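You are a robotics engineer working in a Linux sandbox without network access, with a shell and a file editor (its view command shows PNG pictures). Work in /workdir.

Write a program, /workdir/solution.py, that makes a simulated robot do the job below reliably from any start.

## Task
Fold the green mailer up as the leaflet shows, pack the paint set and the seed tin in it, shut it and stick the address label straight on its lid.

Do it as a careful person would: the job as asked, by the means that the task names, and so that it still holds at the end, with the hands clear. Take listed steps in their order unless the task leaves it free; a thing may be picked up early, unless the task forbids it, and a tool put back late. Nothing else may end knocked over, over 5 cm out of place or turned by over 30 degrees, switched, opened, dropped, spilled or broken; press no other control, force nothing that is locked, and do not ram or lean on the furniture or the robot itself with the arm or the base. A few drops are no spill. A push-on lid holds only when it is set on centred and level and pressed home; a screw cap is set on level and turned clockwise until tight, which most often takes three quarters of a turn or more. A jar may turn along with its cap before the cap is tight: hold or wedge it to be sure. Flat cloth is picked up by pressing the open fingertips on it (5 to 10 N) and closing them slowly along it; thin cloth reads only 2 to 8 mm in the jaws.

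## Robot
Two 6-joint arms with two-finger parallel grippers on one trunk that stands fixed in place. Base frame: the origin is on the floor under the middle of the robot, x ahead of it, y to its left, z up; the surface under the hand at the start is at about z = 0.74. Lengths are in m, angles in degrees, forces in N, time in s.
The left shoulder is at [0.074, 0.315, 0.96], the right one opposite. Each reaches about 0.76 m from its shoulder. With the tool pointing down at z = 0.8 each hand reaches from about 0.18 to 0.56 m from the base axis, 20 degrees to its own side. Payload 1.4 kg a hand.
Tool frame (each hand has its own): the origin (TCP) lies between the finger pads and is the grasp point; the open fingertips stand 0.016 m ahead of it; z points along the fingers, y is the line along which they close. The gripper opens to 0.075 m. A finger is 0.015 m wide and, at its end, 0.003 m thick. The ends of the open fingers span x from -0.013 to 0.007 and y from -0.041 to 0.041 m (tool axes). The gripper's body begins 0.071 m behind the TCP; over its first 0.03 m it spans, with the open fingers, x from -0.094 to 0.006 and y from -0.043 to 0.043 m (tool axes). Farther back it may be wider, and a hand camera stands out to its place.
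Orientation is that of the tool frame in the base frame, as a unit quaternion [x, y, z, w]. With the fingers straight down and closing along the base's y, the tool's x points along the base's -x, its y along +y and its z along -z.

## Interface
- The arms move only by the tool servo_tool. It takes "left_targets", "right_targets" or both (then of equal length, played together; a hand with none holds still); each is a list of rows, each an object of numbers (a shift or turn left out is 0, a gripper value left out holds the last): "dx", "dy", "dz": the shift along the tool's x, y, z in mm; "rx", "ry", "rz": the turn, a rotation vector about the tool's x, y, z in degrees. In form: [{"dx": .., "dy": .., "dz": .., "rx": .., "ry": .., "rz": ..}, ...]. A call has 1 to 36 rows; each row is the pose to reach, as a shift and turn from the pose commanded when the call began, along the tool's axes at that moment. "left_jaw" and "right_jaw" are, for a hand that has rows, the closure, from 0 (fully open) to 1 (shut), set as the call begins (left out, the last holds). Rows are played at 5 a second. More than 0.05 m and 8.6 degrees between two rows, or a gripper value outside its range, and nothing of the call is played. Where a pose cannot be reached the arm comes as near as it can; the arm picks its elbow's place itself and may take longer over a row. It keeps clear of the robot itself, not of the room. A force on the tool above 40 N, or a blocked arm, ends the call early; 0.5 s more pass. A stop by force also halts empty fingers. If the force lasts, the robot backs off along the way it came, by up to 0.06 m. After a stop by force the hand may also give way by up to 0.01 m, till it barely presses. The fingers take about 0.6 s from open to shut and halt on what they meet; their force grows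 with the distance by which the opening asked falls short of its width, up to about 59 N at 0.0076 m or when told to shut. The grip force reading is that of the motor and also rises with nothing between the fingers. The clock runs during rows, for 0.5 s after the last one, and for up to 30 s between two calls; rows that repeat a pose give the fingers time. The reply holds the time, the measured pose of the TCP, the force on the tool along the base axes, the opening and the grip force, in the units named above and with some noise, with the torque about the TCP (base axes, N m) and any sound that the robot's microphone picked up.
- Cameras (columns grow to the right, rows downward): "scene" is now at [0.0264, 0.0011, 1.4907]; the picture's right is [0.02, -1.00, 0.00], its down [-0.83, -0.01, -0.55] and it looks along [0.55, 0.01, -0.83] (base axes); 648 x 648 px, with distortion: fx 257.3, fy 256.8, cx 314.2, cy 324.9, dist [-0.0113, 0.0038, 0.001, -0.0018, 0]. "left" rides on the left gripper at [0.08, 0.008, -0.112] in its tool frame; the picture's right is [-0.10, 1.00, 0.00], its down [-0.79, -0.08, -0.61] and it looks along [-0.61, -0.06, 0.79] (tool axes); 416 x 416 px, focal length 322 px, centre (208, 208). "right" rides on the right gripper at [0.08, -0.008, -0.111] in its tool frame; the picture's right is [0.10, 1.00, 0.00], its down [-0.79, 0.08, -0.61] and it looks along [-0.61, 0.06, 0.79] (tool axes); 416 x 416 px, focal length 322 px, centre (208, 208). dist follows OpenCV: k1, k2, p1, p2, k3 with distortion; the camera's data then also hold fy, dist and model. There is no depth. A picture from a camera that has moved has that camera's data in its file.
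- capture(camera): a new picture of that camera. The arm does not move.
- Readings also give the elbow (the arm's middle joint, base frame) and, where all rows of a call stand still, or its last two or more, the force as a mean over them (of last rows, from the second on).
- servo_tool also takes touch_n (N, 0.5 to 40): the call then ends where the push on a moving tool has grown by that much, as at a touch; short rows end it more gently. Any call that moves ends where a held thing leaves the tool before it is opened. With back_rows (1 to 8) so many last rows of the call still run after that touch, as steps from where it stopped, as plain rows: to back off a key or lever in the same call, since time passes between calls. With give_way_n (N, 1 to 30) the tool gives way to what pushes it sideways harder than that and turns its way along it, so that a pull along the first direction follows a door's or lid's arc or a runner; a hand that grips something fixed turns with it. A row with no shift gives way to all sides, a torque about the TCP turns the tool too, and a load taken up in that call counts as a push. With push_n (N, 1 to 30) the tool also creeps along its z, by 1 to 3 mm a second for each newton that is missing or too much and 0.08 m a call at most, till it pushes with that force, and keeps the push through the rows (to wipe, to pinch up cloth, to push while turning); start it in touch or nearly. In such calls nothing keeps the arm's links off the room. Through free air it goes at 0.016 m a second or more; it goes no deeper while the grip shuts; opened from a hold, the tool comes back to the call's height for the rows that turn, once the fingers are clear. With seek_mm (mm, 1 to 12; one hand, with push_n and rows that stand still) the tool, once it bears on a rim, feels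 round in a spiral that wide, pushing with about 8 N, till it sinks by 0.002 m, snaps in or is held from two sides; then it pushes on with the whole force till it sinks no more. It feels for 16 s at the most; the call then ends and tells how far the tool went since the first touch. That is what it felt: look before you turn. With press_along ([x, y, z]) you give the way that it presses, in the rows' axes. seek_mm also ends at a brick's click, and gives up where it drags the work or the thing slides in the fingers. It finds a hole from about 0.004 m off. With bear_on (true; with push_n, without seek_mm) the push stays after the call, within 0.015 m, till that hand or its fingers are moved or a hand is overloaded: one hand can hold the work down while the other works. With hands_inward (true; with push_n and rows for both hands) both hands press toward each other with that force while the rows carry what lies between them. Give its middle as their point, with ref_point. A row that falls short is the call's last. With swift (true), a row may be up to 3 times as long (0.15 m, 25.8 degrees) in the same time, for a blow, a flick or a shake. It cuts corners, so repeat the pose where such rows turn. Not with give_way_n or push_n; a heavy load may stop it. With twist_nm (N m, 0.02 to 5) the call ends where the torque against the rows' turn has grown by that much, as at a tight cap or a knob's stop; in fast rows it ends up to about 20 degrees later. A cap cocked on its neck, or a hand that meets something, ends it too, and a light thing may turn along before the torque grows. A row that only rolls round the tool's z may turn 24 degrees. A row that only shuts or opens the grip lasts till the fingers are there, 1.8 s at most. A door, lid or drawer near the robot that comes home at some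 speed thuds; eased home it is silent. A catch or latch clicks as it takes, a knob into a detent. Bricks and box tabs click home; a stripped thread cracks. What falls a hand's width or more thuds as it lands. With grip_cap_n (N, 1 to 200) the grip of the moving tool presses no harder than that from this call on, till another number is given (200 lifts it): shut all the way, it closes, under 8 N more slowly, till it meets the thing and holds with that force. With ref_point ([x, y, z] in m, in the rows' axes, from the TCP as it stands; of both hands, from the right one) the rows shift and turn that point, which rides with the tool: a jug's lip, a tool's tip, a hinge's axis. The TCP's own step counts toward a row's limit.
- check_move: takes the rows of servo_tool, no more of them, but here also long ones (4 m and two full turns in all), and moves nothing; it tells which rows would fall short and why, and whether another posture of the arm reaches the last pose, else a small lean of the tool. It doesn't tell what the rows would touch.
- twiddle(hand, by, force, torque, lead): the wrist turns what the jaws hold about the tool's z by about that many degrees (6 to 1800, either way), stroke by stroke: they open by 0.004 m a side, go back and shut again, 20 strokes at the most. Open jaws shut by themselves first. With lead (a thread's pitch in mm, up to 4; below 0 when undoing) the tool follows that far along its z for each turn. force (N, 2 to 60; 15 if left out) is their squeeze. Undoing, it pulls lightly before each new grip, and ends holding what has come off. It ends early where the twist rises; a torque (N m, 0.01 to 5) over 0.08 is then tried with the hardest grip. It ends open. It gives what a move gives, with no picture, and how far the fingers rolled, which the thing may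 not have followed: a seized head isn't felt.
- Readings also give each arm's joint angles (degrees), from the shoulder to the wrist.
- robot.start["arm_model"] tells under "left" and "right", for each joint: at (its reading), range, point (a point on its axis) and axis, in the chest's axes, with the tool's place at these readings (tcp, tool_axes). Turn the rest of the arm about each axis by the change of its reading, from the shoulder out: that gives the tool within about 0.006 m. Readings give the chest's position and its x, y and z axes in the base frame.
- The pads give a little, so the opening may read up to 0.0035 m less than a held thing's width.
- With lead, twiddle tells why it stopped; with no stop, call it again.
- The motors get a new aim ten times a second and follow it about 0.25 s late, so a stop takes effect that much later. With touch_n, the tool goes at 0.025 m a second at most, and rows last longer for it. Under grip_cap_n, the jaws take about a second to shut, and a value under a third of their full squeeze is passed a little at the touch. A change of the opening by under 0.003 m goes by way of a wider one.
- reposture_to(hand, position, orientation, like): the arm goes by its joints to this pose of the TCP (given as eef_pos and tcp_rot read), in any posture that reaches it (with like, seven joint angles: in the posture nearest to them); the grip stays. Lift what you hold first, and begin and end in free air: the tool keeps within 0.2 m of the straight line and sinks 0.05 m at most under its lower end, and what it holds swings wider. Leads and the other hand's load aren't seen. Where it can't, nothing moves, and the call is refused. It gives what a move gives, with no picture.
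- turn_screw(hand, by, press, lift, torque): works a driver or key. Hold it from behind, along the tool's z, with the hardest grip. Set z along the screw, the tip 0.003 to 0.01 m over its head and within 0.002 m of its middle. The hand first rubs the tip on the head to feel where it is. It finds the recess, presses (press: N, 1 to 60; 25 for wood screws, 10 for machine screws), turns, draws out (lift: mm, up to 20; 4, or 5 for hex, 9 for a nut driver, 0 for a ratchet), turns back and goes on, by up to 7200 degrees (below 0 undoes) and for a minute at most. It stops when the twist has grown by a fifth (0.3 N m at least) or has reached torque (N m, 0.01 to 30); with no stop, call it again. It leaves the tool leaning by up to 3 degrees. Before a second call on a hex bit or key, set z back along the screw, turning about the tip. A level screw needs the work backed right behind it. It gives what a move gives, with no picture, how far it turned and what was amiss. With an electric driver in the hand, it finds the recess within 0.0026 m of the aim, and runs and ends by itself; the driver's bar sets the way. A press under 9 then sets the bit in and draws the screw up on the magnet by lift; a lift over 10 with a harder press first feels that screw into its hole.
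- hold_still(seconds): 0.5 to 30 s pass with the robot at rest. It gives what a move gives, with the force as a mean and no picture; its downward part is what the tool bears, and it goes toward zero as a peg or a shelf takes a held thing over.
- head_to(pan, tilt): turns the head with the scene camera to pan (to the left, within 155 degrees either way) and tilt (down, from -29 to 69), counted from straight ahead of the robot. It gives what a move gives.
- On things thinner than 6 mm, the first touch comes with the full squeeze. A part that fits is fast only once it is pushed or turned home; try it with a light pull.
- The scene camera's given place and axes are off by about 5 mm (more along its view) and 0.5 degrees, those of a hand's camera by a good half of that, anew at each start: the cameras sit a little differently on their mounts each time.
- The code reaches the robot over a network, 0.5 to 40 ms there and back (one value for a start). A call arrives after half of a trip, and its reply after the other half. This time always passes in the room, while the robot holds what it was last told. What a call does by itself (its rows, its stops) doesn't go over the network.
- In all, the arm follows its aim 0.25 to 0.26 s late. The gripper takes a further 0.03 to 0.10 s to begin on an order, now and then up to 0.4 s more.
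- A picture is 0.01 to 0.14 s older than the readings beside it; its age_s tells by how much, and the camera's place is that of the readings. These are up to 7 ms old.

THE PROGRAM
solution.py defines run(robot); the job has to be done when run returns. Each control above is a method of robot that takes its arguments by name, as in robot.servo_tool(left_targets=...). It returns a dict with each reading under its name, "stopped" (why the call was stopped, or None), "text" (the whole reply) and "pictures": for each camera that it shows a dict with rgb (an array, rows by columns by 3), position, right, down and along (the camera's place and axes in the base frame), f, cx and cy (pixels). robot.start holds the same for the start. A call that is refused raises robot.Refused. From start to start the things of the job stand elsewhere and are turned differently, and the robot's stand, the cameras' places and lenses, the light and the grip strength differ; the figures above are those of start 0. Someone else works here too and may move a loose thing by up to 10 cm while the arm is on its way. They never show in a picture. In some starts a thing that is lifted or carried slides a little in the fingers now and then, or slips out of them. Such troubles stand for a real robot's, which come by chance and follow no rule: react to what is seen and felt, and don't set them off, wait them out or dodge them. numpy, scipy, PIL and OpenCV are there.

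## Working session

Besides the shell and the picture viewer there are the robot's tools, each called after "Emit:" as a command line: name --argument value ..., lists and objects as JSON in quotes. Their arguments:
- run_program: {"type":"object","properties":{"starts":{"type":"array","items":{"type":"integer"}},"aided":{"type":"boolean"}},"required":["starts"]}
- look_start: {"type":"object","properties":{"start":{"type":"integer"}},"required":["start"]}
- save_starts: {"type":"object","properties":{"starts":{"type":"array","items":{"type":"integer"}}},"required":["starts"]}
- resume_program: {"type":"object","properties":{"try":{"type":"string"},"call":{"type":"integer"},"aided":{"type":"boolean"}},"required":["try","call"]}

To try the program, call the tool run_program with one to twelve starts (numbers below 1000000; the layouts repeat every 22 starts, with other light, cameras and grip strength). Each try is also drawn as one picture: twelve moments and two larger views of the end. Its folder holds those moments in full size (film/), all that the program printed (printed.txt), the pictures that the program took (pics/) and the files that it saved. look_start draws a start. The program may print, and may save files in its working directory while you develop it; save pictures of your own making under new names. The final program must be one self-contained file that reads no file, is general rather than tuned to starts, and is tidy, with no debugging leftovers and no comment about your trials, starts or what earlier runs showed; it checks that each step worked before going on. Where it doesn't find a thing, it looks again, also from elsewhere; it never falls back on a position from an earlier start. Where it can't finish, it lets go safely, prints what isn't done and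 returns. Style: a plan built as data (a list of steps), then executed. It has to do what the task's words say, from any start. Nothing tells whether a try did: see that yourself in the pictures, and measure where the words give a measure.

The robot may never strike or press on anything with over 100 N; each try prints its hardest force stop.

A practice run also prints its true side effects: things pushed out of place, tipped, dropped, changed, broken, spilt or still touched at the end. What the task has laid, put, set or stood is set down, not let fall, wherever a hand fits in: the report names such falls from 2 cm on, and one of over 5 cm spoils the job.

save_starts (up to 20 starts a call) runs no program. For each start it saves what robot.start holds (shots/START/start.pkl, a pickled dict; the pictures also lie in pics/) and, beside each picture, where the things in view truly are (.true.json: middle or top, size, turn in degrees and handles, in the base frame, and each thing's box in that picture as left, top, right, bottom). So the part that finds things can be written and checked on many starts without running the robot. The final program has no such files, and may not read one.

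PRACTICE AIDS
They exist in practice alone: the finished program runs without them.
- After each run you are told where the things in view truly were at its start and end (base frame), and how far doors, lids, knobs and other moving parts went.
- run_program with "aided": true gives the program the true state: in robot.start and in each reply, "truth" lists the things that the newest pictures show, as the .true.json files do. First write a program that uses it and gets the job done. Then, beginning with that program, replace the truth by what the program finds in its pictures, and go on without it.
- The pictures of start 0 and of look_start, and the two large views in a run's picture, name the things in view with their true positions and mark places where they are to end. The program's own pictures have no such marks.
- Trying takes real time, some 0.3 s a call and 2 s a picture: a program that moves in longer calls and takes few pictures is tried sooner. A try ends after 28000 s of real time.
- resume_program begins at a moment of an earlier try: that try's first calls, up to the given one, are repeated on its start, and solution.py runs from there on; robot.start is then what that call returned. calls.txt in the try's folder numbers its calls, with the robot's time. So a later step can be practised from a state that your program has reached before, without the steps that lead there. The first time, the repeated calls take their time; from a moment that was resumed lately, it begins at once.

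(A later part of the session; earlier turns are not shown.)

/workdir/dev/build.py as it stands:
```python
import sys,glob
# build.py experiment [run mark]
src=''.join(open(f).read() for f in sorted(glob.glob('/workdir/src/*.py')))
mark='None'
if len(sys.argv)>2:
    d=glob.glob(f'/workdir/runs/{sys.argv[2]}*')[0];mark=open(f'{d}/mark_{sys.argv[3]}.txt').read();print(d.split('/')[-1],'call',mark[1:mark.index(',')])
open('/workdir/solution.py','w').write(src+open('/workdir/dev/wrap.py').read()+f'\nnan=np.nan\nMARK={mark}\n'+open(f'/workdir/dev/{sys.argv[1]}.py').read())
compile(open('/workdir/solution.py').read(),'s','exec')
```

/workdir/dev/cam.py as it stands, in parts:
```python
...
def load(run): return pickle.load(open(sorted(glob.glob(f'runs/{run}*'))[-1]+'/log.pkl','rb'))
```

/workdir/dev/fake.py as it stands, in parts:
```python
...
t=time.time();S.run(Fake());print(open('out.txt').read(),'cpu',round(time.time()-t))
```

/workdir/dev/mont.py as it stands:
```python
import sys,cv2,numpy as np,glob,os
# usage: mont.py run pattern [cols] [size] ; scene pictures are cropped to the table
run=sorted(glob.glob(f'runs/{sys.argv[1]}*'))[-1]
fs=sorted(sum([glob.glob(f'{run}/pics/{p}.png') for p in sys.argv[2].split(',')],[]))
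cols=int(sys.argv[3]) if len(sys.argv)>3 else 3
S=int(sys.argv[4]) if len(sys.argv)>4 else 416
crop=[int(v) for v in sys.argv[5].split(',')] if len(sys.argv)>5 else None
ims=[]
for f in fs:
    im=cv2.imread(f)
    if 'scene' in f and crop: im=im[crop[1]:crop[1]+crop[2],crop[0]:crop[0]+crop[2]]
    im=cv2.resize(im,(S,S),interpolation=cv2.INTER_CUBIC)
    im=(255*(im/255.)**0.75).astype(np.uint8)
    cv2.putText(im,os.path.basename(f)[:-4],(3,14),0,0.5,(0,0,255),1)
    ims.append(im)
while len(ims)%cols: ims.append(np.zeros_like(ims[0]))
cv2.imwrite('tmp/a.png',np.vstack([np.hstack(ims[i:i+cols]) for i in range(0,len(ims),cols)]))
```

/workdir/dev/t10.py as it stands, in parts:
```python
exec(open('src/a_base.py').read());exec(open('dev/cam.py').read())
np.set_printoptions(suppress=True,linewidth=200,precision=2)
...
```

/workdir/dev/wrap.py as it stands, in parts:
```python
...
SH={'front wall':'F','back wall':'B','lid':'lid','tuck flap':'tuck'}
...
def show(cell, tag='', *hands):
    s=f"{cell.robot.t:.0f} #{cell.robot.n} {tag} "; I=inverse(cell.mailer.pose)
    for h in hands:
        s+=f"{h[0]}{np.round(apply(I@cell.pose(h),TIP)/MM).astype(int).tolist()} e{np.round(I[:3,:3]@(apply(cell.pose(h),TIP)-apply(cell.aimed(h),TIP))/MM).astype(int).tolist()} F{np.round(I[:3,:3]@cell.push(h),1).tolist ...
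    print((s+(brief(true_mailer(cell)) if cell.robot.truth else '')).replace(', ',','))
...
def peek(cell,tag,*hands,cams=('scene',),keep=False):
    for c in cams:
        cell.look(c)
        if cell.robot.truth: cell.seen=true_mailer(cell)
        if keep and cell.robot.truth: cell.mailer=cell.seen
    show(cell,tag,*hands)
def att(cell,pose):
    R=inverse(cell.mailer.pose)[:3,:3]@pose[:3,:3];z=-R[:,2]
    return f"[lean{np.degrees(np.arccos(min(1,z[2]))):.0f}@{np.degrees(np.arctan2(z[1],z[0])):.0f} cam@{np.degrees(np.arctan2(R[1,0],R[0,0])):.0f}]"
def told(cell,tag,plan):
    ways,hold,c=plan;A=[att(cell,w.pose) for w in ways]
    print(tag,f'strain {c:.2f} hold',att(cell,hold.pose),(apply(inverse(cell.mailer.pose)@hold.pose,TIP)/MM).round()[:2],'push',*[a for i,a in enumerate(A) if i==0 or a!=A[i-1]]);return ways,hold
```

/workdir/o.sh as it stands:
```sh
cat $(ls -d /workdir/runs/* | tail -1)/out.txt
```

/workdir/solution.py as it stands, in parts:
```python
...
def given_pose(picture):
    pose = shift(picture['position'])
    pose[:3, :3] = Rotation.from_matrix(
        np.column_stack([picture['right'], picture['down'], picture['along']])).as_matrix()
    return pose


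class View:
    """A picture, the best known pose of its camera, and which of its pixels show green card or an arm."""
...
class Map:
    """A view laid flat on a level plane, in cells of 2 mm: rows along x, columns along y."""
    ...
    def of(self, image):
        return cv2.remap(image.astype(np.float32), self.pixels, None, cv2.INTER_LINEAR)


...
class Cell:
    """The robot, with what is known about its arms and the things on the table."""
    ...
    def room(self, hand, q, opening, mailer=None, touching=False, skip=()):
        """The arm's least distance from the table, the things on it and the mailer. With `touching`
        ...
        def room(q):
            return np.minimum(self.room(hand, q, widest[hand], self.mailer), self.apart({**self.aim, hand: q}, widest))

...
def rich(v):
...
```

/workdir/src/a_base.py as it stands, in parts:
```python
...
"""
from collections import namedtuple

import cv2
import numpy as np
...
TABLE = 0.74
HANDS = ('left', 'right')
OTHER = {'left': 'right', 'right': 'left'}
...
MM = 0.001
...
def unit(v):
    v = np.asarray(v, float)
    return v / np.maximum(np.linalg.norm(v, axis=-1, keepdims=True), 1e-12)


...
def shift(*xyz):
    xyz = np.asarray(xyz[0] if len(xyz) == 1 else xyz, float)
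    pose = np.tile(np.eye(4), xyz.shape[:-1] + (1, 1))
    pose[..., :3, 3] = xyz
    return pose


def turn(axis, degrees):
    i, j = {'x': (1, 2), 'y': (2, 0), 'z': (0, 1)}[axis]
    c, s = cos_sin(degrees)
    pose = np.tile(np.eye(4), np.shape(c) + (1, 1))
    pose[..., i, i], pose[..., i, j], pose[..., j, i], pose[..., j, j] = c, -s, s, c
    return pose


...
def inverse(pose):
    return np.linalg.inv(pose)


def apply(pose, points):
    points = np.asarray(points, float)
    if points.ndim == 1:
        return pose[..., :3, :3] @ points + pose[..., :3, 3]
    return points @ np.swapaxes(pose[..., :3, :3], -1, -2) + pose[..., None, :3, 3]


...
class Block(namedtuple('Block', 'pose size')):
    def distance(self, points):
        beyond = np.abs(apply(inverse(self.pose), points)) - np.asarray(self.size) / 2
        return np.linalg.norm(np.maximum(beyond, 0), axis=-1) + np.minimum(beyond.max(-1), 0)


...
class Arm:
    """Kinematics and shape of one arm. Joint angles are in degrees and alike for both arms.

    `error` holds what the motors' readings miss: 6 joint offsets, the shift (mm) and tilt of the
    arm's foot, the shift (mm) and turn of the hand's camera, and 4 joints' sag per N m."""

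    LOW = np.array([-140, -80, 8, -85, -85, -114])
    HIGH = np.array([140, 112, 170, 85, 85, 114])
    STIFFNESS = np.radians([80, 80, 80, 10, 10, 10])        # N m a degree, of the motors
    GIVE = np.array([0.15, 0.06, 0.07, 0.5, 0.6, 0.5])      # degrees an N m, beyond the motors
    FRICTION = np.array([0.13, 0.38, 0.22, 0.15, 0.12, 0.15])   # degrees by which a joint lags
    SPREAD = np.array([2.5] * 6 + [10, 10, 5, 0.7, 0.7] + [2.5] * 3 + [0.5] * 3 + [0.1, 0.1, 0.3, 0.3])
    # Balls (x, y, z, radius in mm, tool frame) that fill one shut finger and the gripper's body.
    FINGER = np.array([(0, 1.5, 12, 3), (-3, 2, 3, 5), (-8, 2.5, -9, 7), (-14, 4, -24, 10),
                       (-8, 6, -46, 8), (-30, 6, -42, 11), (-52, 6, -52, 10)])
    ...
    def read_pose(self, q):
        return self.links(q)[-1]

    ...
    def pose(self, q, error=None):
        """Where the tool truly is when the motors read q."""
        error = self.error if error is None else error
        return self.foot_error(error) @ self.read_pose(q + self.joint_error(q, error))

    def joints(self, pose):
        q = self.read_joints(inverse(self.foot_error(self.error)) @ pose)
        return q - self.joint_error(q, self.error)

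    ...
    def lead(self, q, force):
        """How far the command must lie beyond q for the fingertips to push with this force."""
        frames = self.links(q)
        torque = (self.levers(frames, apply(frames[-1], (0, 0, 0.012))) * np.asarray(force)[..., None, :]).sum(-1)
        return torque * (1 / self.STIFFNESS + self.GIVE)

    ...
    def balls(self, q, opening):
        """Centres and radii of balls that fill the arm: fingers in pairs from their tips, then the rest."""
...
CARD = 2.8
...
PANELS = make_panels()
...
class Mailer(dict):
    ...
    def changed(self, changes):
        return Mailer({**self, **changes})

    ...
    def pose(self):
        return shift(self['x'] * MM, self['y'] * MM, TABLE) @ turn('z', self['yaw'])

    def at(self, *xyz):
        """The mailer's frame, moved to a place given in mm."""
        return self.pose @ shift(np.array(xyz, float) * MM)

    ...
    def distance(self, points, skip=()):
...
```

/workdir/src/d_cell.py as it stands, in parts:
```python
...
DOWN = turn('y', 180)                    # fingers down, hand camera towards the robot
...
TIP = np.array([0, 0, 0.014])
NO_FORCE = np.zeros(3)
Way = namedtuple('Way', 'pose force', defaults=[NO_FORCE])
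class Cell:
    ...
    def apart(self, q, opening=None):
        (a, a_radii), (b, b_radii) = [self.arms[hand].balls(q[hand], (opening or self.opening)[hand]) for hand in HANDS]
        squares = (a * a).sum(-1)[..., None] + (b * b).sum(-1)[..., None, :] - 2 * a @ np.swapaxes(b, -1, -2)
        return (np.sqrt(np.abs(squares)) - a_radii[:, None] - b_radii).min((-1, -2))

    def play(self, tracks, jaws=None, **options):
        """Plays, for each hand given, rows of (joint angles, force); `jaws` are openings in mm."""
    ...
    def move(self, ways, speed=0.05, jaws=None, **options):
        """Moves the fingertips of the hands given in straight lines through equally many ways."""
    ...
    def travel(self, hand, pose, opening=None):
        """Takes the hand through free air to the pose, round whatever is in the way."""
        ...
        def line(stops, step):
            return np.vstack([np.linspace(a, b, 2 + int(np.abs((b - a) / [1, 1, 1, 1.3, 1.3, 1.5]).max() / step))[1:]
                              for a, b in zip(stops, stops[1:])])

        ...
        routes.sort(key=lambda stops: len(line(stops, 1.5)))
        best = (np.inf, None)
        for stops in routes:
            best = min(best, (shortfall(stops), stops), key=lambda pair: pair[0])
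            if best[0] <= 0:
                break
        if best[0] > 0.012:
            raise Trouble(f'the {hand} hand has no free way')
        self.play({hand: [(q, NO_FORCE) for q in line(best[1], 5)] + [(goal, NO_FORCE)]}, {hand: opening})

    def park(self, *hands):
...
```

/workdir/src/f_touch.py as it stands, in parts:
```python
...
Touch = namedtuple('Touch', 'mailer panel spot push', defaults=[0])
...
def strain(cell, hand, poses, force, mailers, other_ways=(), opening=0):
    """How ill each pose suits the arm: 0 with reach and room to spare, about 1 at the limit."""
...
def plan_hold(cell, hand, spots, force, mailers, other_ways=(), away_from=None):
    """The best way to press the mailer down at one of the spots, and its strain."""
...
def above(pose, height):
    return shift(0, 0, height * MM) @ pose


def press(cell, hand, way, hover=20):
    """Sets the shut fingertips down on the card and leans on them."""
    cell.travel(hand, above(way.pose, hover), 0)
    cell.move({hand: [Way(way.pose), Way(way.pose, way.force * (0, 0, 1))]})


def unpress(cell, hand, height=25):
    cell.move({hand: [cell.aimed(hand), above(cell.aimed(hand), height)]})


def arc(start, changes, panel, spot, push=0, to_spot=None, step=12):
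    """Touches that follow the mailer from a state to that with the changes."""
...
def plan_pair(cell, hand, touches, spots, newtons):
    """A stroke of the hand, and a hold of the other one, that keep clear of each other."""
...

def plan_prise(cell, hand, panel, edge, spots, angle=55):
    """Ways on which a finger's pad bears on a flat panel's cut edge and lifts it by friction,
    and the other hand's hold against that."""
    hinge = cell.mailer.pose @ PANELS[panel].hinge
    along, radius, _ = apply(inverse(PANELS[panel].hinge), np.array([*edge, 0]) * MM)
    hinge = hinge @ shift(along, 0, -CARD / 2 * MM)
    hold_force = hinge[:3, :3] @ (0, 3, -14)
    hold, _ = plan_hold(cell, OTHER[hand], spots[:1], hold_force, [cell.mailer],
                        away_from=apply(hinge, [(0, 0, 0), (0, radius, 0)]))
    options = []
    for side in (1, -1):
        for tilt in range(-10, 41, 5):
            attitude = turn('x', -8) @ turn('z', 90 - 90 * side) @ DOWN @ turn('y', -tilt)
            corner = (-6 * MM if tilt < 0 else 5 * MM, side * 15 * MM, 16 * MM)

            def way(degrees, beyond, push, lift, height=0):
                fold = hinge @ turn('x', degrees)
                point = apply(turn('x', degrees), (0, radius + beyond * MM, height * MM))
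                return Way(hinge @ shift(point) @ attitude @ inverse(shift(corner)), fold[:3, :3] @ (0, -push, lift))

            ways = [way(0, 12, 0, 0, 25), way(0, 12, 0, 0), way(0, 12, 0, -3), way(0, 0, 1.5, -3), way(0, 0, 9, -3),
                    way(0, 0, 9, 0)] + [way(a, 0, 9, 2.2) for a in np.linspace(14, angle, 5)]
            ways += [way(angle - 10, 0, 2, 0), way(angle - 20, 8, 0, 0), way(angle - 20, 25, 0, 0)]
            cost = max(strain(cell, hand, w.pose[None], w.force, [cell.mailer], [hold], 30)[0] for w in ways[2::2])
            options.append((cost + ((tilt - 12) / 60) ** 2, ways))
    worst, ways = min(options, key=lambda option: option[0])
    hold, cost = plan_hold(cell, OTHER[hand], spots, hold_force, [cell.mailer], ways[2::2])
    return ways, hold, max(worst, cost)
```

```bash
cd /workdir && sh o.sh
```

```text
138 #95 dragged M(386,27,-92) 
138 #95 == near M(386,27,-92) 
prise strain 0.55 hold [lean20@-30 cam@-106] [ 50. 187.] push [lean17@-117 cam@-88]
154 #104 edge l[-128,190,4] e[-7,-2,-1] F[2.8,0.6,-3.6] w30 r[55,178,-2] e[4,-8,-8] F[-0.3,0.8,-14.7] w0 M(387,27,-92) 
156 #107 in l[-112,189,6] e[10,-3,1] F[9.1,0.2,-3.4] w31 r[52,176,-1] e[2,-10,-7] F[-3.2,0.5,-14.6] w0 M(387,27,-92) 
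157 #110 a l[-111,190,8] e[10,-2,3] F[9.3,0.6,-0.8] w31 M(387,27,-92) 
158 #113 a l[-110,189,17] e[10,-2,-1] F[9.1,-0.6,0.6] w31 M(387,27,-92) Lw=11
159 #116 a l[-109,189,24] e[8,-2,-4] F[9.3,-0.4,-0.5] w31 M(387,27,-92) Lw=19
160 #119 a l[-108,189,25] e[4,-2,-11] F[8.7,-1.7,-0.3] w31 M(387,27,-92) Lw=20
160 #122 a l[-106,189,28] e[-1,-2,-15] F[8.5,-1.5,-1.1] w31 M(387,27,-92) Lw=25
161 #125 a l[-106,189,29] e[-7,-2,-21] F[8.4,-1.4,-1.6] w31 M(387,27,-92) Lw=27
163 #128 a l[-98,186,36] e[8,-5,-8] F[0.5,-0.1,0.6] w30 M(387,27,-92) Lw=8
164 #131 a l[-119,192,40] e[-1,0,-1] F[0.2,0.3,0.1] w30 M(387,27,-92) Lw=8
165 #134 a l[-133,190,50] e[-1,-2,-1] F[0.1,-0.3,0.4] w30 M(387,27,-92) Lw=8
179 #141 done M(387,27,-92) 
179 #141 == prised M(387,27,-92) 
```

```bash
cd /workdir && cat > dev/f3.py <<'E'
def prise(cell,hand,panel,edge,spots,rise=40):
    ways,hold=told(cell,'prise',plan_prise(cell,hand,panel,edge,spots))
    press(cell,OTHER[hand],hold);cell.travel(hand,ways[0].pose,30)
    cell.move({hand:ways[1:4]});cell.move({hand:ways[4:5],OTHER[hand]:[hold]})
    z=cell.pose(hand)[2,3]
    cell.move({hand:ways[5:-3]},speed=0.025)
    for k in range(8):
        peek(cell,'a',hand,cams=[hand])
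        if cell.pose(hand)[2,3]-z>rise*MM: break
        cell.move({hand:[Way(ways[-4].pose,ways[-4].force+(0,0,0.6*(k+1)))]})
    cell.move({hand:ways[-3:]});peek(cell,'off',hand,cams=[hand],keep=True)
def go(cell,hand,ways,every=1,cams=None):
    for i in range(0,len(ways),every):
        cell.move({hand:ways[i:i+every]},speed=0.06);peek(cell,f's{i}',hand,cams=cams or ['scene'])
def main(cell):
    prise(cell,'left','left lid wing',(-136,187),[(50,187),(20,187)])
    unpress(cell,'right');mark(cell,'prised')
    m=cell.mailer;W='left lid wing'
    up=arc(m.changed({W:m[W]+10,'back wall':5,'lid':3}),{'rear':65,'front wall':65},W,(-115,187,0),1)
    down=arc(up[-1].mailer,{'rear':15,'front wall':15,W:m[W],'back wall':0,'lid':0},W,(-115,187,0),0,(-100,187,0))
    entry=[Touch(m,None,(-155,187,20)),Touch(m,None,(-150,187,0),1),Touch(m,None,(-118,187,0),1)]
    ways,hold=told(cell,'rear',plan_pair(cell,'left',entry+up+down,[(0,-85),(-30,-85),(30,-85)],12))
    press(cell,'right',hold);cell.travel('left',ways[0].pose,0)
    go(cell,'left',ways[1:],2)
    cell.mailer=down[-1].mailer
    mark(cell,'reared')
E
python3 dev/build.py f3 025 near && python3 dev/fake.py | grep -v '#'
```

```text
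025_start16 call 95
prise strain 0.55 hold [lean20@-30 cam@-106] [ 50. 187.] push [lean17@-117 cam@-88]
rear strain 1.51 hold [lean10@180 cam@15] [ 30. -85.] push [lean50@-165 cam@-85] [lean60@-167 cam@-84] [lean70@-158 cam@-65] [lean70@-158 cam@-59] [lean70@-169 cam@-66] [lean60@180 cam@-63] [lean70@-169 cam@-57] [lean70@-169 cam@-66] [lean70@-169 cam@-77]
 cpu 6
```

```bash
cd /workdir && ls runs | tail -3 && tail -n 30 solution.py | cut -c1-160 && ls src
```

```text
023_start16
024_start16
025_start16
    print(tag,f'strain {c:.2f} hold',att(cell,hold.pose),(apply(inverse(cell.mailer.pose)@hold.pose,TIP)/MM).round()[:2],'push',*[a for i,a in enumerate(A) if i

nan=np.nan
MARK=(95, {'arms': {'left': ('@A', 'left', ('@N', [-0.48886938237827005, -0.3219097179986594, 0.6310072732821482, 0.8368530934457065, -2.3236227923819377, 2.264
def prise(cell,hand,panel,edge,spots,rise=40):
    ways,hold=told(cell,'prise',plan_prise(cell,hand,panel,edge,spots))
    press(cell,OTHER[hand],hold);cell.travel(hand,ways[0].pose,30)
    cell.move({hand:ways[1:4]});cell.move({hand:ways[4:5],OTHER[hand]:[hold]})
    z=cell.pose(hand)[2,3]
    cell.move({hand:ways[5:-3]},speed=0.025)
    for k in range(8):
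        peek(cell,'a',hand,cams=[hand])
        if cell.pose(hand)[2,3]-z>rise*MM: break
        cell.move({hand:[Way(ways[-4].pose,ways[-4].force+(0,0,0.6*(k+1)))]})
    cell.move({hand:ways[-3:]});peek(cell,'off',hand,cams=[hand],keep=True)
def go(cell,hand,ways,every=1,cams=None):
    for i in range(0,len(ways),every):
        cell.move({hand:ways[i:i+every]},speed=0.06);peek(cell,f's{i}',hand,cams=cams or ['scene'])
def main(cell):
    prise(cell,'left','left lid wing',(-136,187),[(50,187),(20,187)])
    unpress(cell,'right');mark(cell,'prised')
    m=cell.mailer;W='left lid wing'
    up=arc(m.changed({W:m[W]+10,'back wall':5,'lid':3}),{'rear':65,'front wall':65},W,(-115,187,0),1)
    down=arc(up[-1].mailer,{'rear':15,'front wall':15,W:m[W],'back wall':0,'lid':0},W,(-115,187,0),0,(-100,187,0))
    entry=[Touch(m,None,(-155,187,20)),Touch(m,None,(-150,187,0),1),Touch(m,None,(-118,187,0),1)]
    ways,hold=told(cell,'rear',plan_pair(cell,'left',entry+up+down,[(0,-85),(-30,-85),(30,-85)],12))
    press(cell,'right',hold);cell.travel('left',ways[0].pose,0)
    go(cell,'left',ways[1:],2)
    cell.mailer=down[-1].mailer
    mark(cell,'reared')
a_base.py
b_sight.py
d_cell.py
e_survey.py
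f_touch.py
```

```bash
cd /workdir && cat >> dev/wrap.py <<'E'
def terms(cell,hand,way,mailer,others):
    arm,o=cell.arms[hand],cell.arms[OTHER[hand]];q=arm.joints(way.pose);led=q+arm.lead(q,way.force)
    s=np.minimum(q-arm.LOW,arm.HIGH-q);c,r=arm.balls(np.nan_to_num(q),0);add=np.r_[np.repeat([0.1,0.016,0.011,0.005],2),np.zeros(len(r)-8)]
    G={'table':c[:,2]-TABLE+add-r,**{k:b.distance(c)-r for k,b in cell.blocks.items()},**{SH.get(n,n):mailer.distance(c,[p for p in PANELS if p!=n])+add-r for n in PANELS}}
    k=min(G,key=lambda k:G[k].min())
    ap=min([min(cell.apart({hand:q,OTHER[hand]:o.joints(w.pose)},dict(left=0,right=0)),cell.apart({hand:led,OTHER[hand]:o.joints(w.pose)+o.lead(o.joints(w.pose),w.force)},dict(left=0,right=0))) for w in others]+[1])
    return f"{att(cell,way.pose)} J{s.argmin()+1}:{s.min():.0f} {k}#{G[k].argmin()}:{G[k].min()/MM:.0f} ap{ap/MM:.0f} sag{np.linalg.norm((arm.read_pose(led)-arm.read_pose(q))[:3,3])/MM:.0f}"
_pp=plan_pair
def plan_pair(cell,hand,touches,*a,**k):
    ways,hold,c=_pp(cell,hand,touches,*a,**k)
    C=[strain(cell,hand,w.pose[None],w.force,[t.mailer],[hold])[0] for w,t in zip(ways,touches)]
    for i in sorted(np.argsort(C)[-2:]):
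        if C[i]>0.6: print(f'   way{i} {C[i]:.1f}',terms(cell,hand,ways[i],touches[i].mailer,[hold]))
    C=[strain(cell,OTHER[hand],hold.pose[None],hold.force,[t.mailer],ways)[0] for t in touches];i=np.argmax(C)
    if C[i]>0.6: print(f'   hold{i} {C[i]:.1f}',terms(cell,OTHER[hand],hold,touches[i].mailer,ways))
    return ways,hold,c
def told(cell,tag,plan):
    ways,hold,c=plan;A=[att(cell,ways[i].pose) for i in np.linspace(0,len(ways)-1,4).astype(int)]
    print(tag,f'strain {c:.2f} hold',att(cell,hold.pose),(apply(inverse(cell.mailer.pose)@hold.pose,TIP)/MM).round()[:2],'push',*[a for i,a in enumerate(A) if i==0 or a!=A[i-1]]);return ways,hold
E
python3 dev/build.py f3 025 near && python3 dev/fake.py | grep -v ' #[0-9]* '
```

```text
025_start16 call 95
prise strain 0.55 hold [lean20@-30 cam@-106] [ 50. 187.] push [lean17@-117 cam@-88]
rear strain 1.51 hold [lean10@180 cam@15] [ 30. -85.] push [lean50@-165 cam@-85] [lean70@-158 cam@-59] [lean60@180 cam@-63] [lean70@-169 cam@-77]
 cpu 7
```

Emit:
resume_program --try "025_start16" --call 95 --aided true

```text
start 16: the program ran to its end; ended at 173 s after 35 calls; force stops 1, the hardest at 40 N; side effects: none; picture: runs/026_start16/film.png
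truly, at the start (base frame, m): green mailer middle [0.44, 0.021, 0.741], turned -94.0 degrees; paint set middle [0.459, 0.448, 0.758], turned 6.0 degrees; green mailer inside top [0.444, 0.021, 0.743], turned -94.0 degrees; seed tin middle [0.468, 0.358, 0.758], turned 6.0 degrees; address label middle [0.467, -0.293, 0.815], turned -100.0 degrees; green mailer left front ear middle [0.36, 0.141, 0.741], turned to -0.0 degrees (shut 90.0, open 0.0); green mailer left wall top middle [0.45, 0.181, 0.741], turned to 0.0 degrees (shut 90.0, open 0.0); green mailer left inner wall middle [0.452, 0.215, 0.741], turned to 0.0 degrees (shut 90.0, open 0.0); green mailer left outer wall middle [0.447, 0.146, 0.741], turned to -0.0 degrees (shut 90.0, open 0.0); green mailer front wall middle [0.352, 0.026, 0.741], turned to 0.0 degrees (shut 90.0, open 0.0); green mailer left back ear middle [0.533, 0.13, 0.741], turned to 0.0 degrees (shut 90.0, open 0.0); label feeder middle [0.511, -0.301, 0.777], turned -100.0 degrees; gift board middle [0.464, 0.4, 0.744], turned 6.0 degrees; green mailer back wall middle [0.528, 0.016, 0.741], turned to -0.0 degrees (shut 90.0, open 0.0); green mailer right inner wall middle [0.428, -0.173, 0.741], turned to 0.0 degrees (shut 90.0, open 0.0); green mailer right front ear middle [0.346, -0.088, 0.741], turned to -0.0 degrees (shut 90.0, open 0.0)
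truly, at the end (base frame, m): green mailer middle [0.395, 0.022, 0.742], turned -92.0 degrees; green mailer inside top [0.399, 0.022, 0.743], turned -92.0 degrees; address label middle [0.467, -0.293, 0.815], turned -100.0 degrees; green mailer right lid wing middle [0.566, -0.089, 0.742], turned to 0.4 degrees (shut 90.0, open 0.0); green mailer left lid wing middle [0.574, 0.121, 0.744], turned to 6.6 degrees (shut 90.0, open 0.0); green mailer lid middle [0.569, 0.016, 0.741], turned to 0.0 degrees (shut 90.0, open 0.0); green mailer back wall middle [0.483, 0.019, 0.742], turned to -0.0 degrees (shut 90.0, open 0.0); green mailer right back ear middle [0.477, -0.096, 0.742], turned to 0.1 degrees (shut 90.0, open 0.0); green mailer left back ear middle [0.486, 0.134, 0.742], turned to 0.0 degrees (shut 90.0, open 0.0); green mailer tuck flap middle [0.652, 0.013, 0.742], turned to 0.1 degrees (shut 90.0, open 0.0); green mailer right outer wall middle [0.39, -0.103, 0.742], turned to 0.0 degrees (shut 90.0, open 0.0); green mailer left outer wall middle [0.4, 0.147, 0.742], turned to -0.0 degrees (shut 90.0, open 0.0); green mailer left wall top middle [0.401, 0.182, 0.742], turned to 0.2 degrees (shut 90.0, open 0.0); green mailer right wall top middle [0.389, -0.137, 0.742], turned to 0.1 degrees (shut 90.0, open 0.0); green mailer left inner wall middle [0.402, 0.216, 0.742], turned to -0.0 degrees (shut 90.0, open 0.0); green mailer right inner wall middle [0.388, -0.172, 0.742], turned to -0.0 degrees (shut 90.0, open 0.0)
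truly, parts that move: green mailer left front ear turns from 90 (shut) to 0 (open) degrees: -0 at the start, -0 to -0 on the way, 0 at the end; green mailer left wall top turns from 90 (shut) to 0 (open) degrees: 0 at the start, 0 to 0.2 on the way, 0.2 at the end; green mailer left inner wall turns from 90 (shut) to 0 (open) degrees: 0 at the start, 0 to 0 on the way, -0 at the end; green mailer left outer wall turns from 90 (shut) to 0 (open) degrees: -0 at the start, -0 to -0 on the way, -0 at the end; green mailer front wall turns from 90 (shut) to 0 (open) degrees: 0 at the start, 0 to 0.1 on the way, 0.1 at the end; green mailer left back ear turns from 90 (shut) to 0 (open) degrees: 0 at the start, 0 to 0 on the way, 0 at the end; green mailer back wall turns from 90 (shut) to 0 (open) degrees: -0 at the start, -0 to -0 on the way, -0 at the end; green mailer right inner wall turns from 90 (shut) to 0 (open) degrees: 0 at the start, 0 to 0 on the way, -0 at the end
```

```bash
cd /workdir && sh o.sh; python3 dev/mont.py 026 '*scene' 4 380 170,130,300
```

```text
prise strain 0.55 hold [lean20@-30 cam@-106] [ 50. 187.] push [lean17@-117 cam@-88]
159 #108 a l[-107,189,28] e[-8,-2,-21] F[8.3,-1.8,-1.3] w31 M(387,27,-92) Lw=25
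160 #111 a l[-47,169,30] e[51,-22,-20] F[0.0,-0.5,1.4] w30 M(387,27,-92) Lw=7
160 #114 a l[-49,172,35] e[50,-19,-15] F[-0.0,-0.2,0.1] w30 M(387,27,-92) Lw=7
161 #117 a l[-46,174,40] e[53,-17,-10] F[-0.3,-0.3,-0.1] w30 M(387,27,-92) Lw=7
162 #120 a l[-47,177,43] e[52,-15,-7] F[-0.1,-0.2,-0.4] w30 M(387,27,-92) Lw=7
163 #123 a l[-43,179,48] e[56,-12,-1] F[-0.1,0.1,-0.7] w30 M(387,27,-92) Lw=7
165 #126 off l[-133,189,48] e[-1,-1,-3] F[-0.2,-0.7,0.9] w30 M(387,27,-92) Lw=7
167 #128 == prised M(387,27,-92) Lw=7
rear strain 1.01 hold [lean10@180 cam@15] [ 30. -85.] push [lean30@-158 cam@-3] [lean60@180 cam@-0] [lean60@180 cam@-49] [lean70@-169 cam@-77]
[('main', 1038), ('press', 857), ('travel', 688), ('play', 618)] Trouble('stopped in row 2 (right hand): the force on the tool passed its limit at 40 N (the readings are from after the stop); the commanded pose is now the measured one')
```

View /workdir/tmp/a.png

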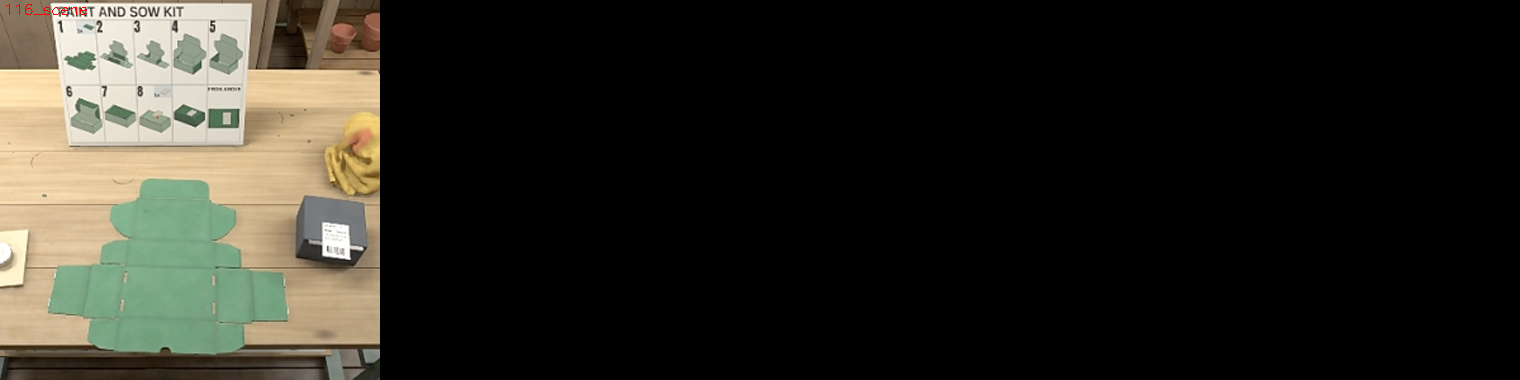

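```bash
cd /workdir && tail -n 3 runs/026_start16/calls.txt | cut -c1-900; ls runs/026_start16/film; cat > tmp/q.py <<'E'
import sys;sys.path.insert(0,'/workdir')
import solution as S,numpy as np
n,st=eval(open('/workdir/runs/026_start16/mark_prised.txt').read(),{'nan':np.nan});st=S.rich(st)
c=S.Cell.__new__(S.Cell);c.__dict__.update(st)
print(c.aim,c.apart(c.aim),[c.room(h,c.aim[h],0,c.mailer) for h in S.HANDS])
E
python3 tmp/q.py; python3 -c "
import cv2,glob
f=sorted(glob.glob('runs/026_start16/film/*'))[-1];a=cv2.imread(f);print(a.shape);cv2.imwrite('tmp/a.png',a)"
```

```text
128 167.4 s servo_tool
129 172.5 s check_move
130 173.3 s servo_tool
00_108s.png
01_117s.png
02_123s.png
03_123s.png
04_133s.png
05_138s.png
06_148s.png
07_156s.png
08_165s.png
09_165s.png
10_173s.png
11_173s.png
{'left': array([-12.4,  67.4,  39.9,  55.6,   7.2, -15.2]), 'right': array([ 20.5,  78.3,  24.4,  57.5, -14.1,  39.2])} 0.13797318492014193 [np.float64(0.040302730035664515), np.float64(0.025929386840723285)]
(400, 640, 3)
```

View /workdir/tmp/a.png

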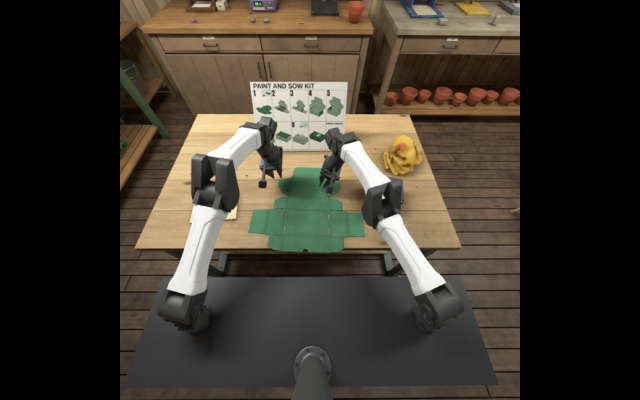

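```bash
cd /workdir && cat > tmp/q.py <<'E'
import sys;sys.path.insert(0,'/workdir')
import solution as S,numpy as np,pickle,cv2
ims=[]
for s in range(22):
    p=pickle.load(open(f'shots/{s}/start.pkl','rb'))['pictures']['scene']
    v=S.View(p,S.given_pose(p));m=S.Map(v,S.TABLE);a=m.of(p['rgb']).astype(np.uint8)[:420,80:720].copy()
    for x in (0.2,0.3): a[int((x-0.1)/0.002),::4]=(255,0,0)
    a=cv2.resize(a[::-1,::-1,::-1],None,fx=0.6,fy=0.6,interpolation=cv2.INTER_AREA);cv2.putText(a,str(s),(3,18),0,0.7,(0,0,255),2);ims.append(a)
ims+=[ims[0]*0]*2
cv2.imwrite('tmp/a.png',np.vstack([np.hstack(ims[i:i+4]) for i in range(0,24,4)]))
E
python3 tmp/q.py
```

```text
(no output)
```

View /workdir/tmp/a.png

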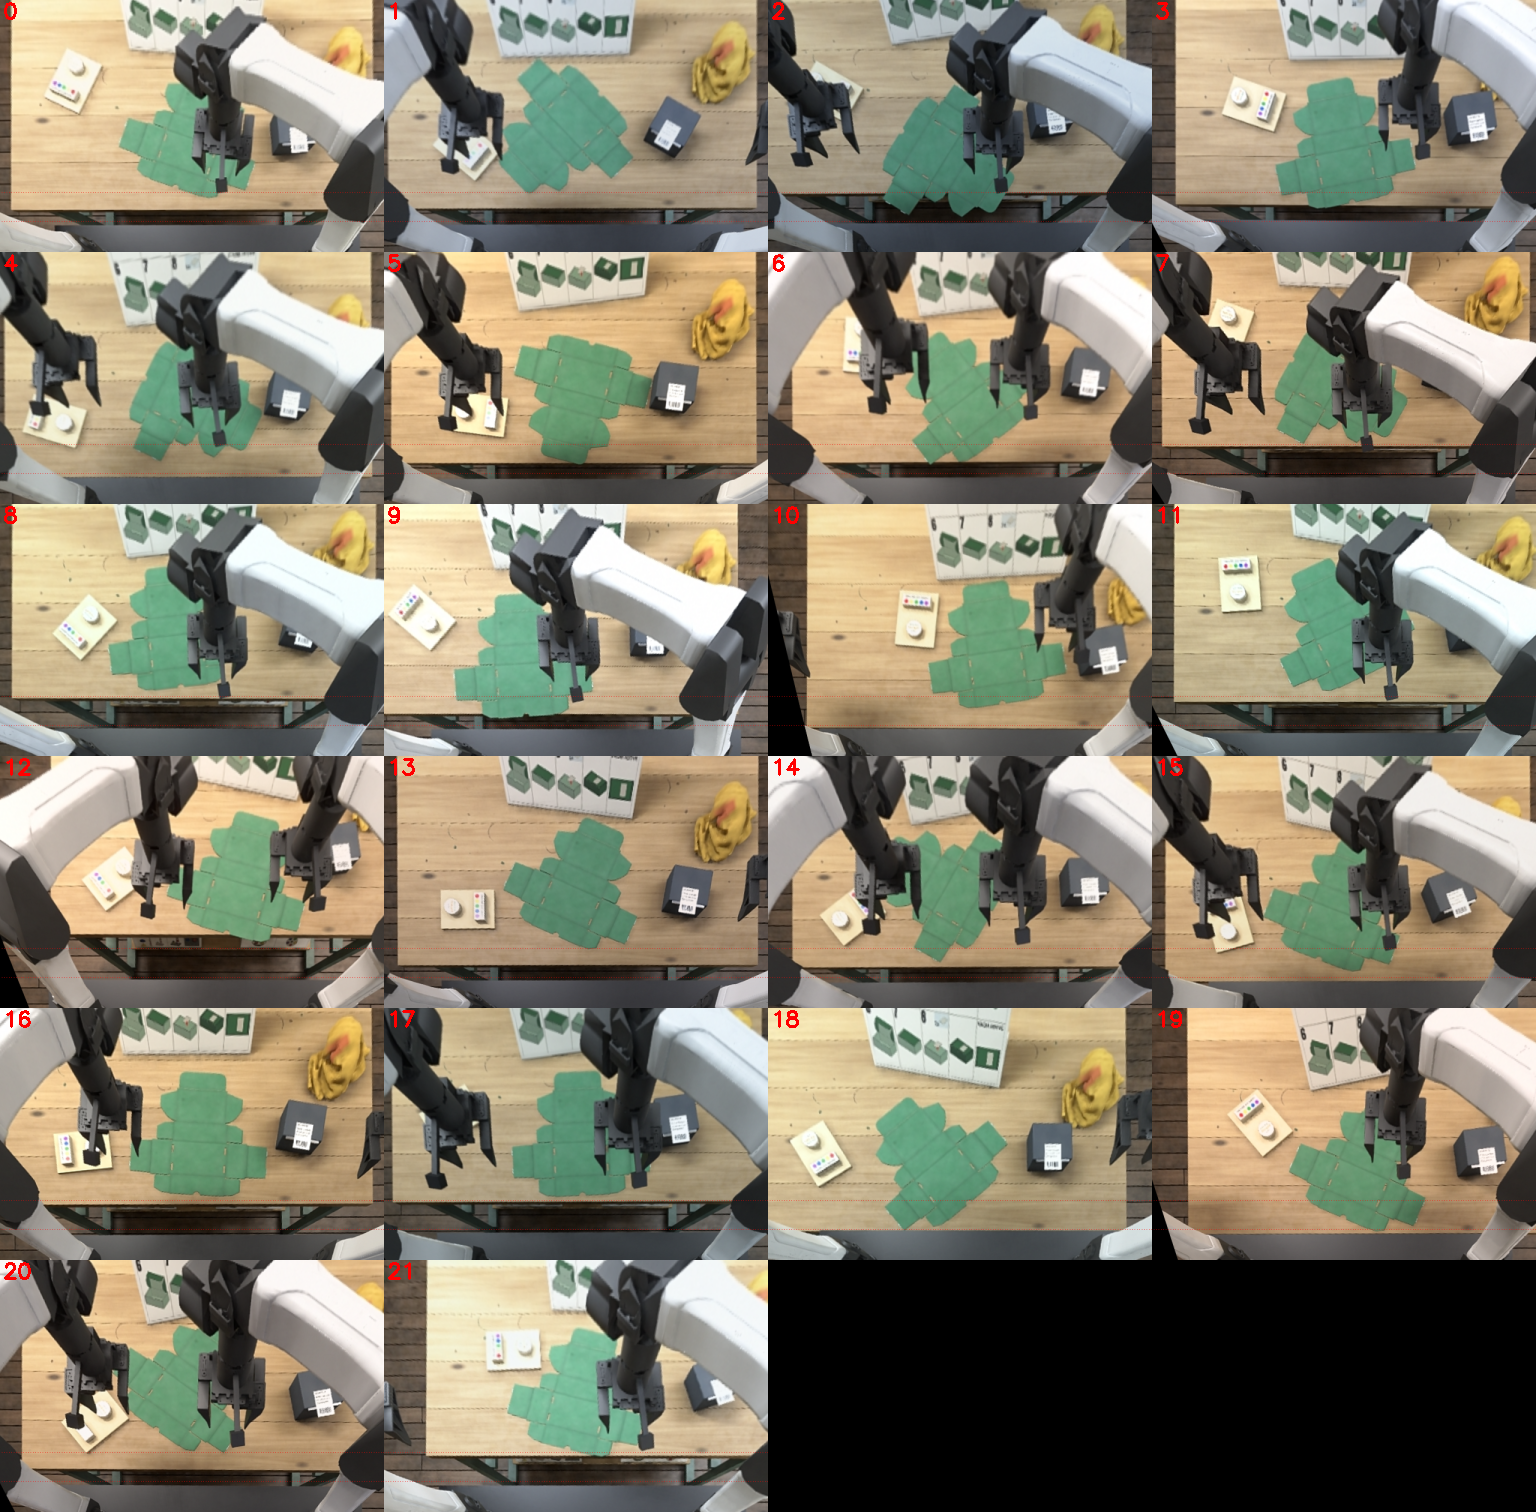

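```bash
cd /workdir && python3 - <<'E'
p='src/a_base.py';s=open(p).read()
s=s.replace("LOW = np.array([-140, -80, 8, -85, -85, -114])","LOW = np.array([-140, -80, 22, -85, -85, -114])")
open(p,'w').write(s)
p='src/d_cell.py';s=open(p).read()
s=s.replace('''        self.play({hand: [(q, NO_FORCE) for q in line(best[1], 5)] + [(goal, NO_FORCE)]}, {hand: opening})
''','''        path = np.vstack([start, line(best[1], 1)])
        stretched = np.interp(path[1:, 2], (22, 50), (3, 1))     # a stretched arm reads haste as force
        rows = np.r_[0, np.cumsum(np.abs(np.diff(path, axis=0) / JOINT_STEP).max(1) * stretched)]
        when = np.r_[0.4, np.arange(1.2, rows[-1], 1), rows[-1], rows[-1]]
        self.play({hand: [(q, NO_FORCE) for q in np.transpose([np.interp(when, rows, q) for q in path.T])]},
                  {hand: opening})
''')
s=s.replace('''2 + int(np.abs((b - a) / [1, 1, 1, 1.3, 1.3, 1.5]).max() / step))[1:]
                              for a, b''','''2 + int(np.abs(b - a).max() / step))[1:] for a, b''')
s=s.replace("NO_FORCE = np.zeros(3)","JOINT_STEP = np.array([5, 5, 5, 6.5, 6.5, 7.5])      # degrees a row, in free air\nNO_FORCE = np.zeros(3)")
open(p,'w').write(s)
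p='src/f_touch.py';s=open(p).read()
s=s[:s.index('def plan_prise')]+'''def plan_prise(cell, hand, panel, edge, spots):
    """A function that gives the ways on which a finger's pad bears on a flat panel's cut edge, the
    other hand's hold against that, and the worst strain."""
    along, radius, _ = apply(inverse(PANELS[panel].hinge), np.array([*edge, 0]) * MM)
    hinge = cell.mailer.pose @ PANELS[panel].hinge @ shift(along, 0, -CARD / 2 * MM)
    hold_force = hinge[:3, :3] @ (0, 3, -14)
    hold, _ = plan_hold(cell, OTHER[hand], spots[:1], hold_force, [cell.mailer],
                        away_from=apply(hinge, [(0, 0, 0), (0, radius, 0)]))

    def way(side, tilt, angle, push=0, lift=0, beyond=0, height=0):
        attitude = turn('x', -8) @ turn('z', 90 - 90 * side) @ DOWN @ turn('y', -tilt)
        point = apply(turn('x', angle), (0, radius + beyond * MM, height * MM))
        return Way(hinge @ shift(point) @ attitude @ shift(-5 * MM, -side * 15 * MM, -16 * MM),
                   (hinge @ turn('x', angle))[:3, :3] @ (0, -push, lift))

    def samples(grip):
        return [way(*grip, 0, 0, -3, 12), way(*grip, 0, 10, -3), way(*grip, 25, 10, 2), way(*grip, 55, 4, 2)]

    worst, grip = min((max(strain(cell, hand, w.pose[None], w.force, [cell.mailer], [hold], 30)[0]
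                           for w in samples((side, tilt))) + ((tilt - 10) / 60) ** 2, (side, tilt))
                      for side in (1, -1) for tilt in range(0, 41, 5))
    hold, cost = plan_hold(cell, OTHER[hand], spots, hold_force, [cell.mailer], samples(grip))
    return partial(way, *grip), hold, max(worst, cost)
'''
open(p,'w').write(s)
p='src/a_base.py';s=open(p).read()
s=s.replace("from collections import namedtuple\n","from collections import namedtuple\nfrom functools import partial\n")
open(p,'w').write(s)
E
cat > dev/common.py <<'E'
def upright(cell,hand,point):
    d=point[:2]-cell.arms[hand].foot[:2,3]
    return shift(point)@turn('z',np.degrees(np.arctan2(d[1],d[0])))@DOWN@turn('y',-np.clip((np.linalg.norm(d)-0.36)*150,8,40))@shift(0,0,-0.016)
def drag(cell,goal,spots={'left':(-125,20),'right':(125,20)}):
    P={h:upright(cell,h,cell.mailer.at(*spots[h],CARD)[:3,3]) for h in HANDS};F=np.array([0,0,-5.])
    G={h:upright(cell,h,goal.at(*spots[h],CARD)[:3,3]) for h in HANDS};D={h:F+2.2*unit(apply(G[h],TIP)-apply(P[h],TIP)) for h in HANDS}
    for h in HANDS: cell.travel(h,above(P[h],20),0)
    cell.move({h:[P[h],Way(P[h],F),Way(P[h],D[h]),Way(G[h],D[h])] for h in HANDS},speed=0.04);show(cell,'drag',*HANDS)
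    cell.move({h:[cell.pose(h),above(cell.pose(h),30)] for h in HANDS})
    cell.mailer=goal
def prise(cell,hand,panel,edge,spots,radius=54):
    way,hold,c=plan_prise(cell,hand,panel,edge,spots);told(cell,'prise',([way(0)],hold,c))
    press(cell,OTHER[hand],hold)
    for push,goal in ((9.5,25),(4.5,48)):
        cell.travel(hand,way(0,0,0,12,25).pose,30)
        cell.move({hand:[way(0,0,0,12),way(0,0,-3,12),way(0,1.5,-3)]})
        z=cell.pose(hand)[2,3]
        cell.move({hand:[way(0,push,-3),way(0,push,0)],OTHER[hand]:[hold,hold]})
        for k in range(12):
            a=np.degrees(np.arcsin(np.clip((cell.pose(hand)[2,3]-z-0.002)/MM/radius,0,1)))
            peek(cell,f'a{a:.0f}',hand,cams=[hand])
            if a>goal or np.linalg.norm(cell.push(hand))<2: break
            cell.move({hand:[way(a,push,1.8+0.1*k,-push*0.6,7)]},speed=0.02)
        cell.move({hand:[way(a,2,0),way(a-10,0,0,8),way(a-10,0,0,20)]});peek(cell,'off',hand,cams=[hand],keep=True)
    unpress(cell,OTHER[hand])
def go(cell,hand,ways,every=1,cams=None):
    for i in range(0,len(ways),every):
        cell.move({hand:ways[i:i+every]},speed=0.06);peek(cell,f's{i}',hand,cams=cams or ['scene'])
E
sed -i "s#+open(f'/workdir/dev/{sys.argv\[1\]}.py').read())#+open('/workdir/dev/common.py').read()+open(f'/workdir/dev/{sys.argv[1]}.py').read())#" dev/build.py
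cat > dev/f3.py <<'E'
def main(cell):
    drag(cell,cell.mailer.changed(dict(x=340,yaw=-90)));peek(cell,'dragged',keep=True)
    prise(cell,'left','left lid wing',(-136,187),[(50,187),(20,187)])
    drag(cell,cell.mailer.changed(dict(x=395,yaw=-90)));peek(cell,'dragged',keep=True)
    mark(cell,'prised')
    m=cell.mailer;W='left lid wing'
    up=arc(m.changed({W:m[W]+10,'back wall':5,'lid':3}),{'rear':65,'front wall':65},W,(-115,187,0),1)
    down=arc(up[-1].mailer,{'rear':15,'front wall':15,W:m[W],'back wall':0,'lid':0},W,(-115,187,0),0,(-100,187,0))
    entry=[Touch(m,None,(-155,187,20)),Touch(m,None,(-150,187,0),1),Touch(m,None,(-118,187,0),1)]
    ways,hold=told(cell,'rear',plan_pair(cell,'left',entry+up+down,[(0,-85),(-30,-85),(30,-85)],12))
    press(cell,'right',hold);cell.travel('left',ways[0].pose,0)
    go(cell,'left',ways[1:],2)
    cell.mailer=down[-1].mailer
    mark(cell,'reared')
E
python3 dev/build.py f3 025 near && python3 dev/fake.py | grep -v ' #[0-9]* '
```

```text
025_start16 call 95
prise strain 0.30 hold [lean10@-90 cam@-120] [ 50. 187.] push [lean13@-128 cam@-89]
rear strain 1.50 hold [lean10@180 cam@15] [ 30. -85.] push [lean50@-165 cam@-85] [lean70@-158 cam@-59] [lean60@180 cam@-63] [lean70@-169 cam@-77]
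 cpu 9
```

Emit:
resume_program --try "025_start16" --call 95 --aided true

```text
start 16: the program ran to its end; ended at 238 s after 113 calls; force stops 0; side effects: kit box front is still touched; picture: runs/027_start16/film.png
truly, at the start (base frame, m): green mailer middle [0.44, 0.021, 0.741], turned -94.0 degrees; paint set middle [0.459, 0.448, 0.758], turned 6.0 degrees; green mailer inside top [0.444, 0.021, 0.743], turned -94.0 degrees; seed tin middle [0.468, 0.358, 0.758], turned 6.0 degrees; address label middle [0.467, -0.293, 0.815], turned -100.0 degrees; green mailer left front ear middle [0.36, 0.141, 0.741], turned to -0.0 degrees (shut 90.0, open 0.0); green mailer left wall top middle [0.45, 0.181, 0.741], turned to 0.0 degrees (shut 90.0, open 0.0); green mailer left inner wall middle [0.452, 0.215, 0.741], turned to 0.0 degrees (shut 90.0, open 0.0); green mailer left outer wall middle [0.447, 0.146, 0.741], turned to -0.0 degrees (shut 90.0, open 0.0); green mailer front wall middle [0.352, 0.026, 0.741], turned to 0.0 degrees (shut 90.0, open 0.0); green mailer left back ear middle [0.533, 0.13, 0.741], turned to 0.0 degrees (shut 90.0, open 0.0); label feeder middle [0.511, -0.301, 0.777], turned -100.0 degrees; gift board middle [0.464, 0.4, 0.744], turned 6.0 degrees; green mailer back wall middle [0.528, 0.016, 0.741], turned to -0.0 degrees (shut 90.0, open 0.0); green mailer right inner wall middle [0.428, -0.173, 0.741], turned to 0.0 degrees (shut 90.0, open 0.0); green mailer right front ear middle [0.346, -0.088, 0.741], turned to -0.0 degrees (shut 90.0, open 0.0)
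truly, at the end (base frame, m): green mailer middle [0.392, 0.02, 0.742], turned -91.0 degrees; seed tin middle [0.468, 0.358, 0.758], turned 6.0 degrees; address label middle [0.467, -0.293, 0.815], turned -100.0 degrees; green mailer front wall middle [0.304, 0.021, 0.741], turned to 0.3 degrees (shut 90.0, open 0.0); green mailer left lid wing middle [0.569, 0.118, 0.755], turned to 33.7 degrees (shut 90.0, open 0.0); green mailer right front ear middle [0.303, -0.093, 0.742], turned to 0.1 degrees (shut 90.0, open 0.0); green mailer left back ear middle [0.481, 0.133, 0.742], turned to 0.0 degrees (shut 90.0, open 0.0); green mailer lid middle [0.566, 0.017, 0.742], turned to -0.2 degrees (shut 90.0, open 0.0); green mailer left front ear middle [0.307, 0.136, 0.742], turned to 0.1 degrees (shut 90.0, open 0.0); green mailer tuck flap middle [0.649, 0.015, 0.742], turned to 0.0 degrees (shut 90.0, open 0.0); green mailer back wall middle [0.48, 0.018, 0.742], turned to -0.5 degrees (shut 90.0, open 0.0); green mailer left outer wall middle [0.394, 0.145, 0.742], turned to 0.0 degrees (shut 90.0, open 0.0); green mailer right inner wall middle [0.389, -0.174, 0.742], turned to -0.0 degrees (shut 90.0, open 0.0); green mailer left wall top middle [0.395, 0.18, 0.742], turned to 0.3 degrees (shut 90.0, open 0.0); green mailer left inner wall middle [0.395, 0.214, 0.742], turned to -0.0 degrees (shut 90.0, open 0.0); green mailer right lid wing middle [0.565, -0.088, 0.742], turned to 0.1 degrees (shut 90.0, open 0.0)
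truly, parts that move: green mailer left front ear turns from 90 (shut) to 0 (open) degrees: -0 at the start, -0 to 0.1 on the way, 0.1 at the end; green mailer left wall top turns from 90 (shut) to 0 (open) degrees: 0 at the start, 0 to 0.3 on the way, 0.3 at the end; green mailer left inner wall turns from 90 (shut) to 0 (open) degrees: 0 at the start, 0 to 0 on the way, -0 at the end; green mailer left outer wall turns from 90 (shut) to 0 (open) degrees: -0 at the start, -0 to -0 on the way, 0 at the end; green mailer front wall turns from 90 (shut) to 0 (open) degrees: 0 at the start, -0.1 to 7.8 on the way, 0.3 at the end; green mailer left back ear turns from 90 (shut) to 0 (open) degrees: 0 at the start, 0 to 0 on the way, 0 at the end; green mailer back wall turns from 90 (shut) to 0 (open) degrees: -0 at the start, -0.5 to 4.2 on the way, -0.5 at the end; green mailer right inner wall turns from 90 (shut) to 0 (open) degrees: 0 at the start, 0 to 0 on the way, -0 at the end
```

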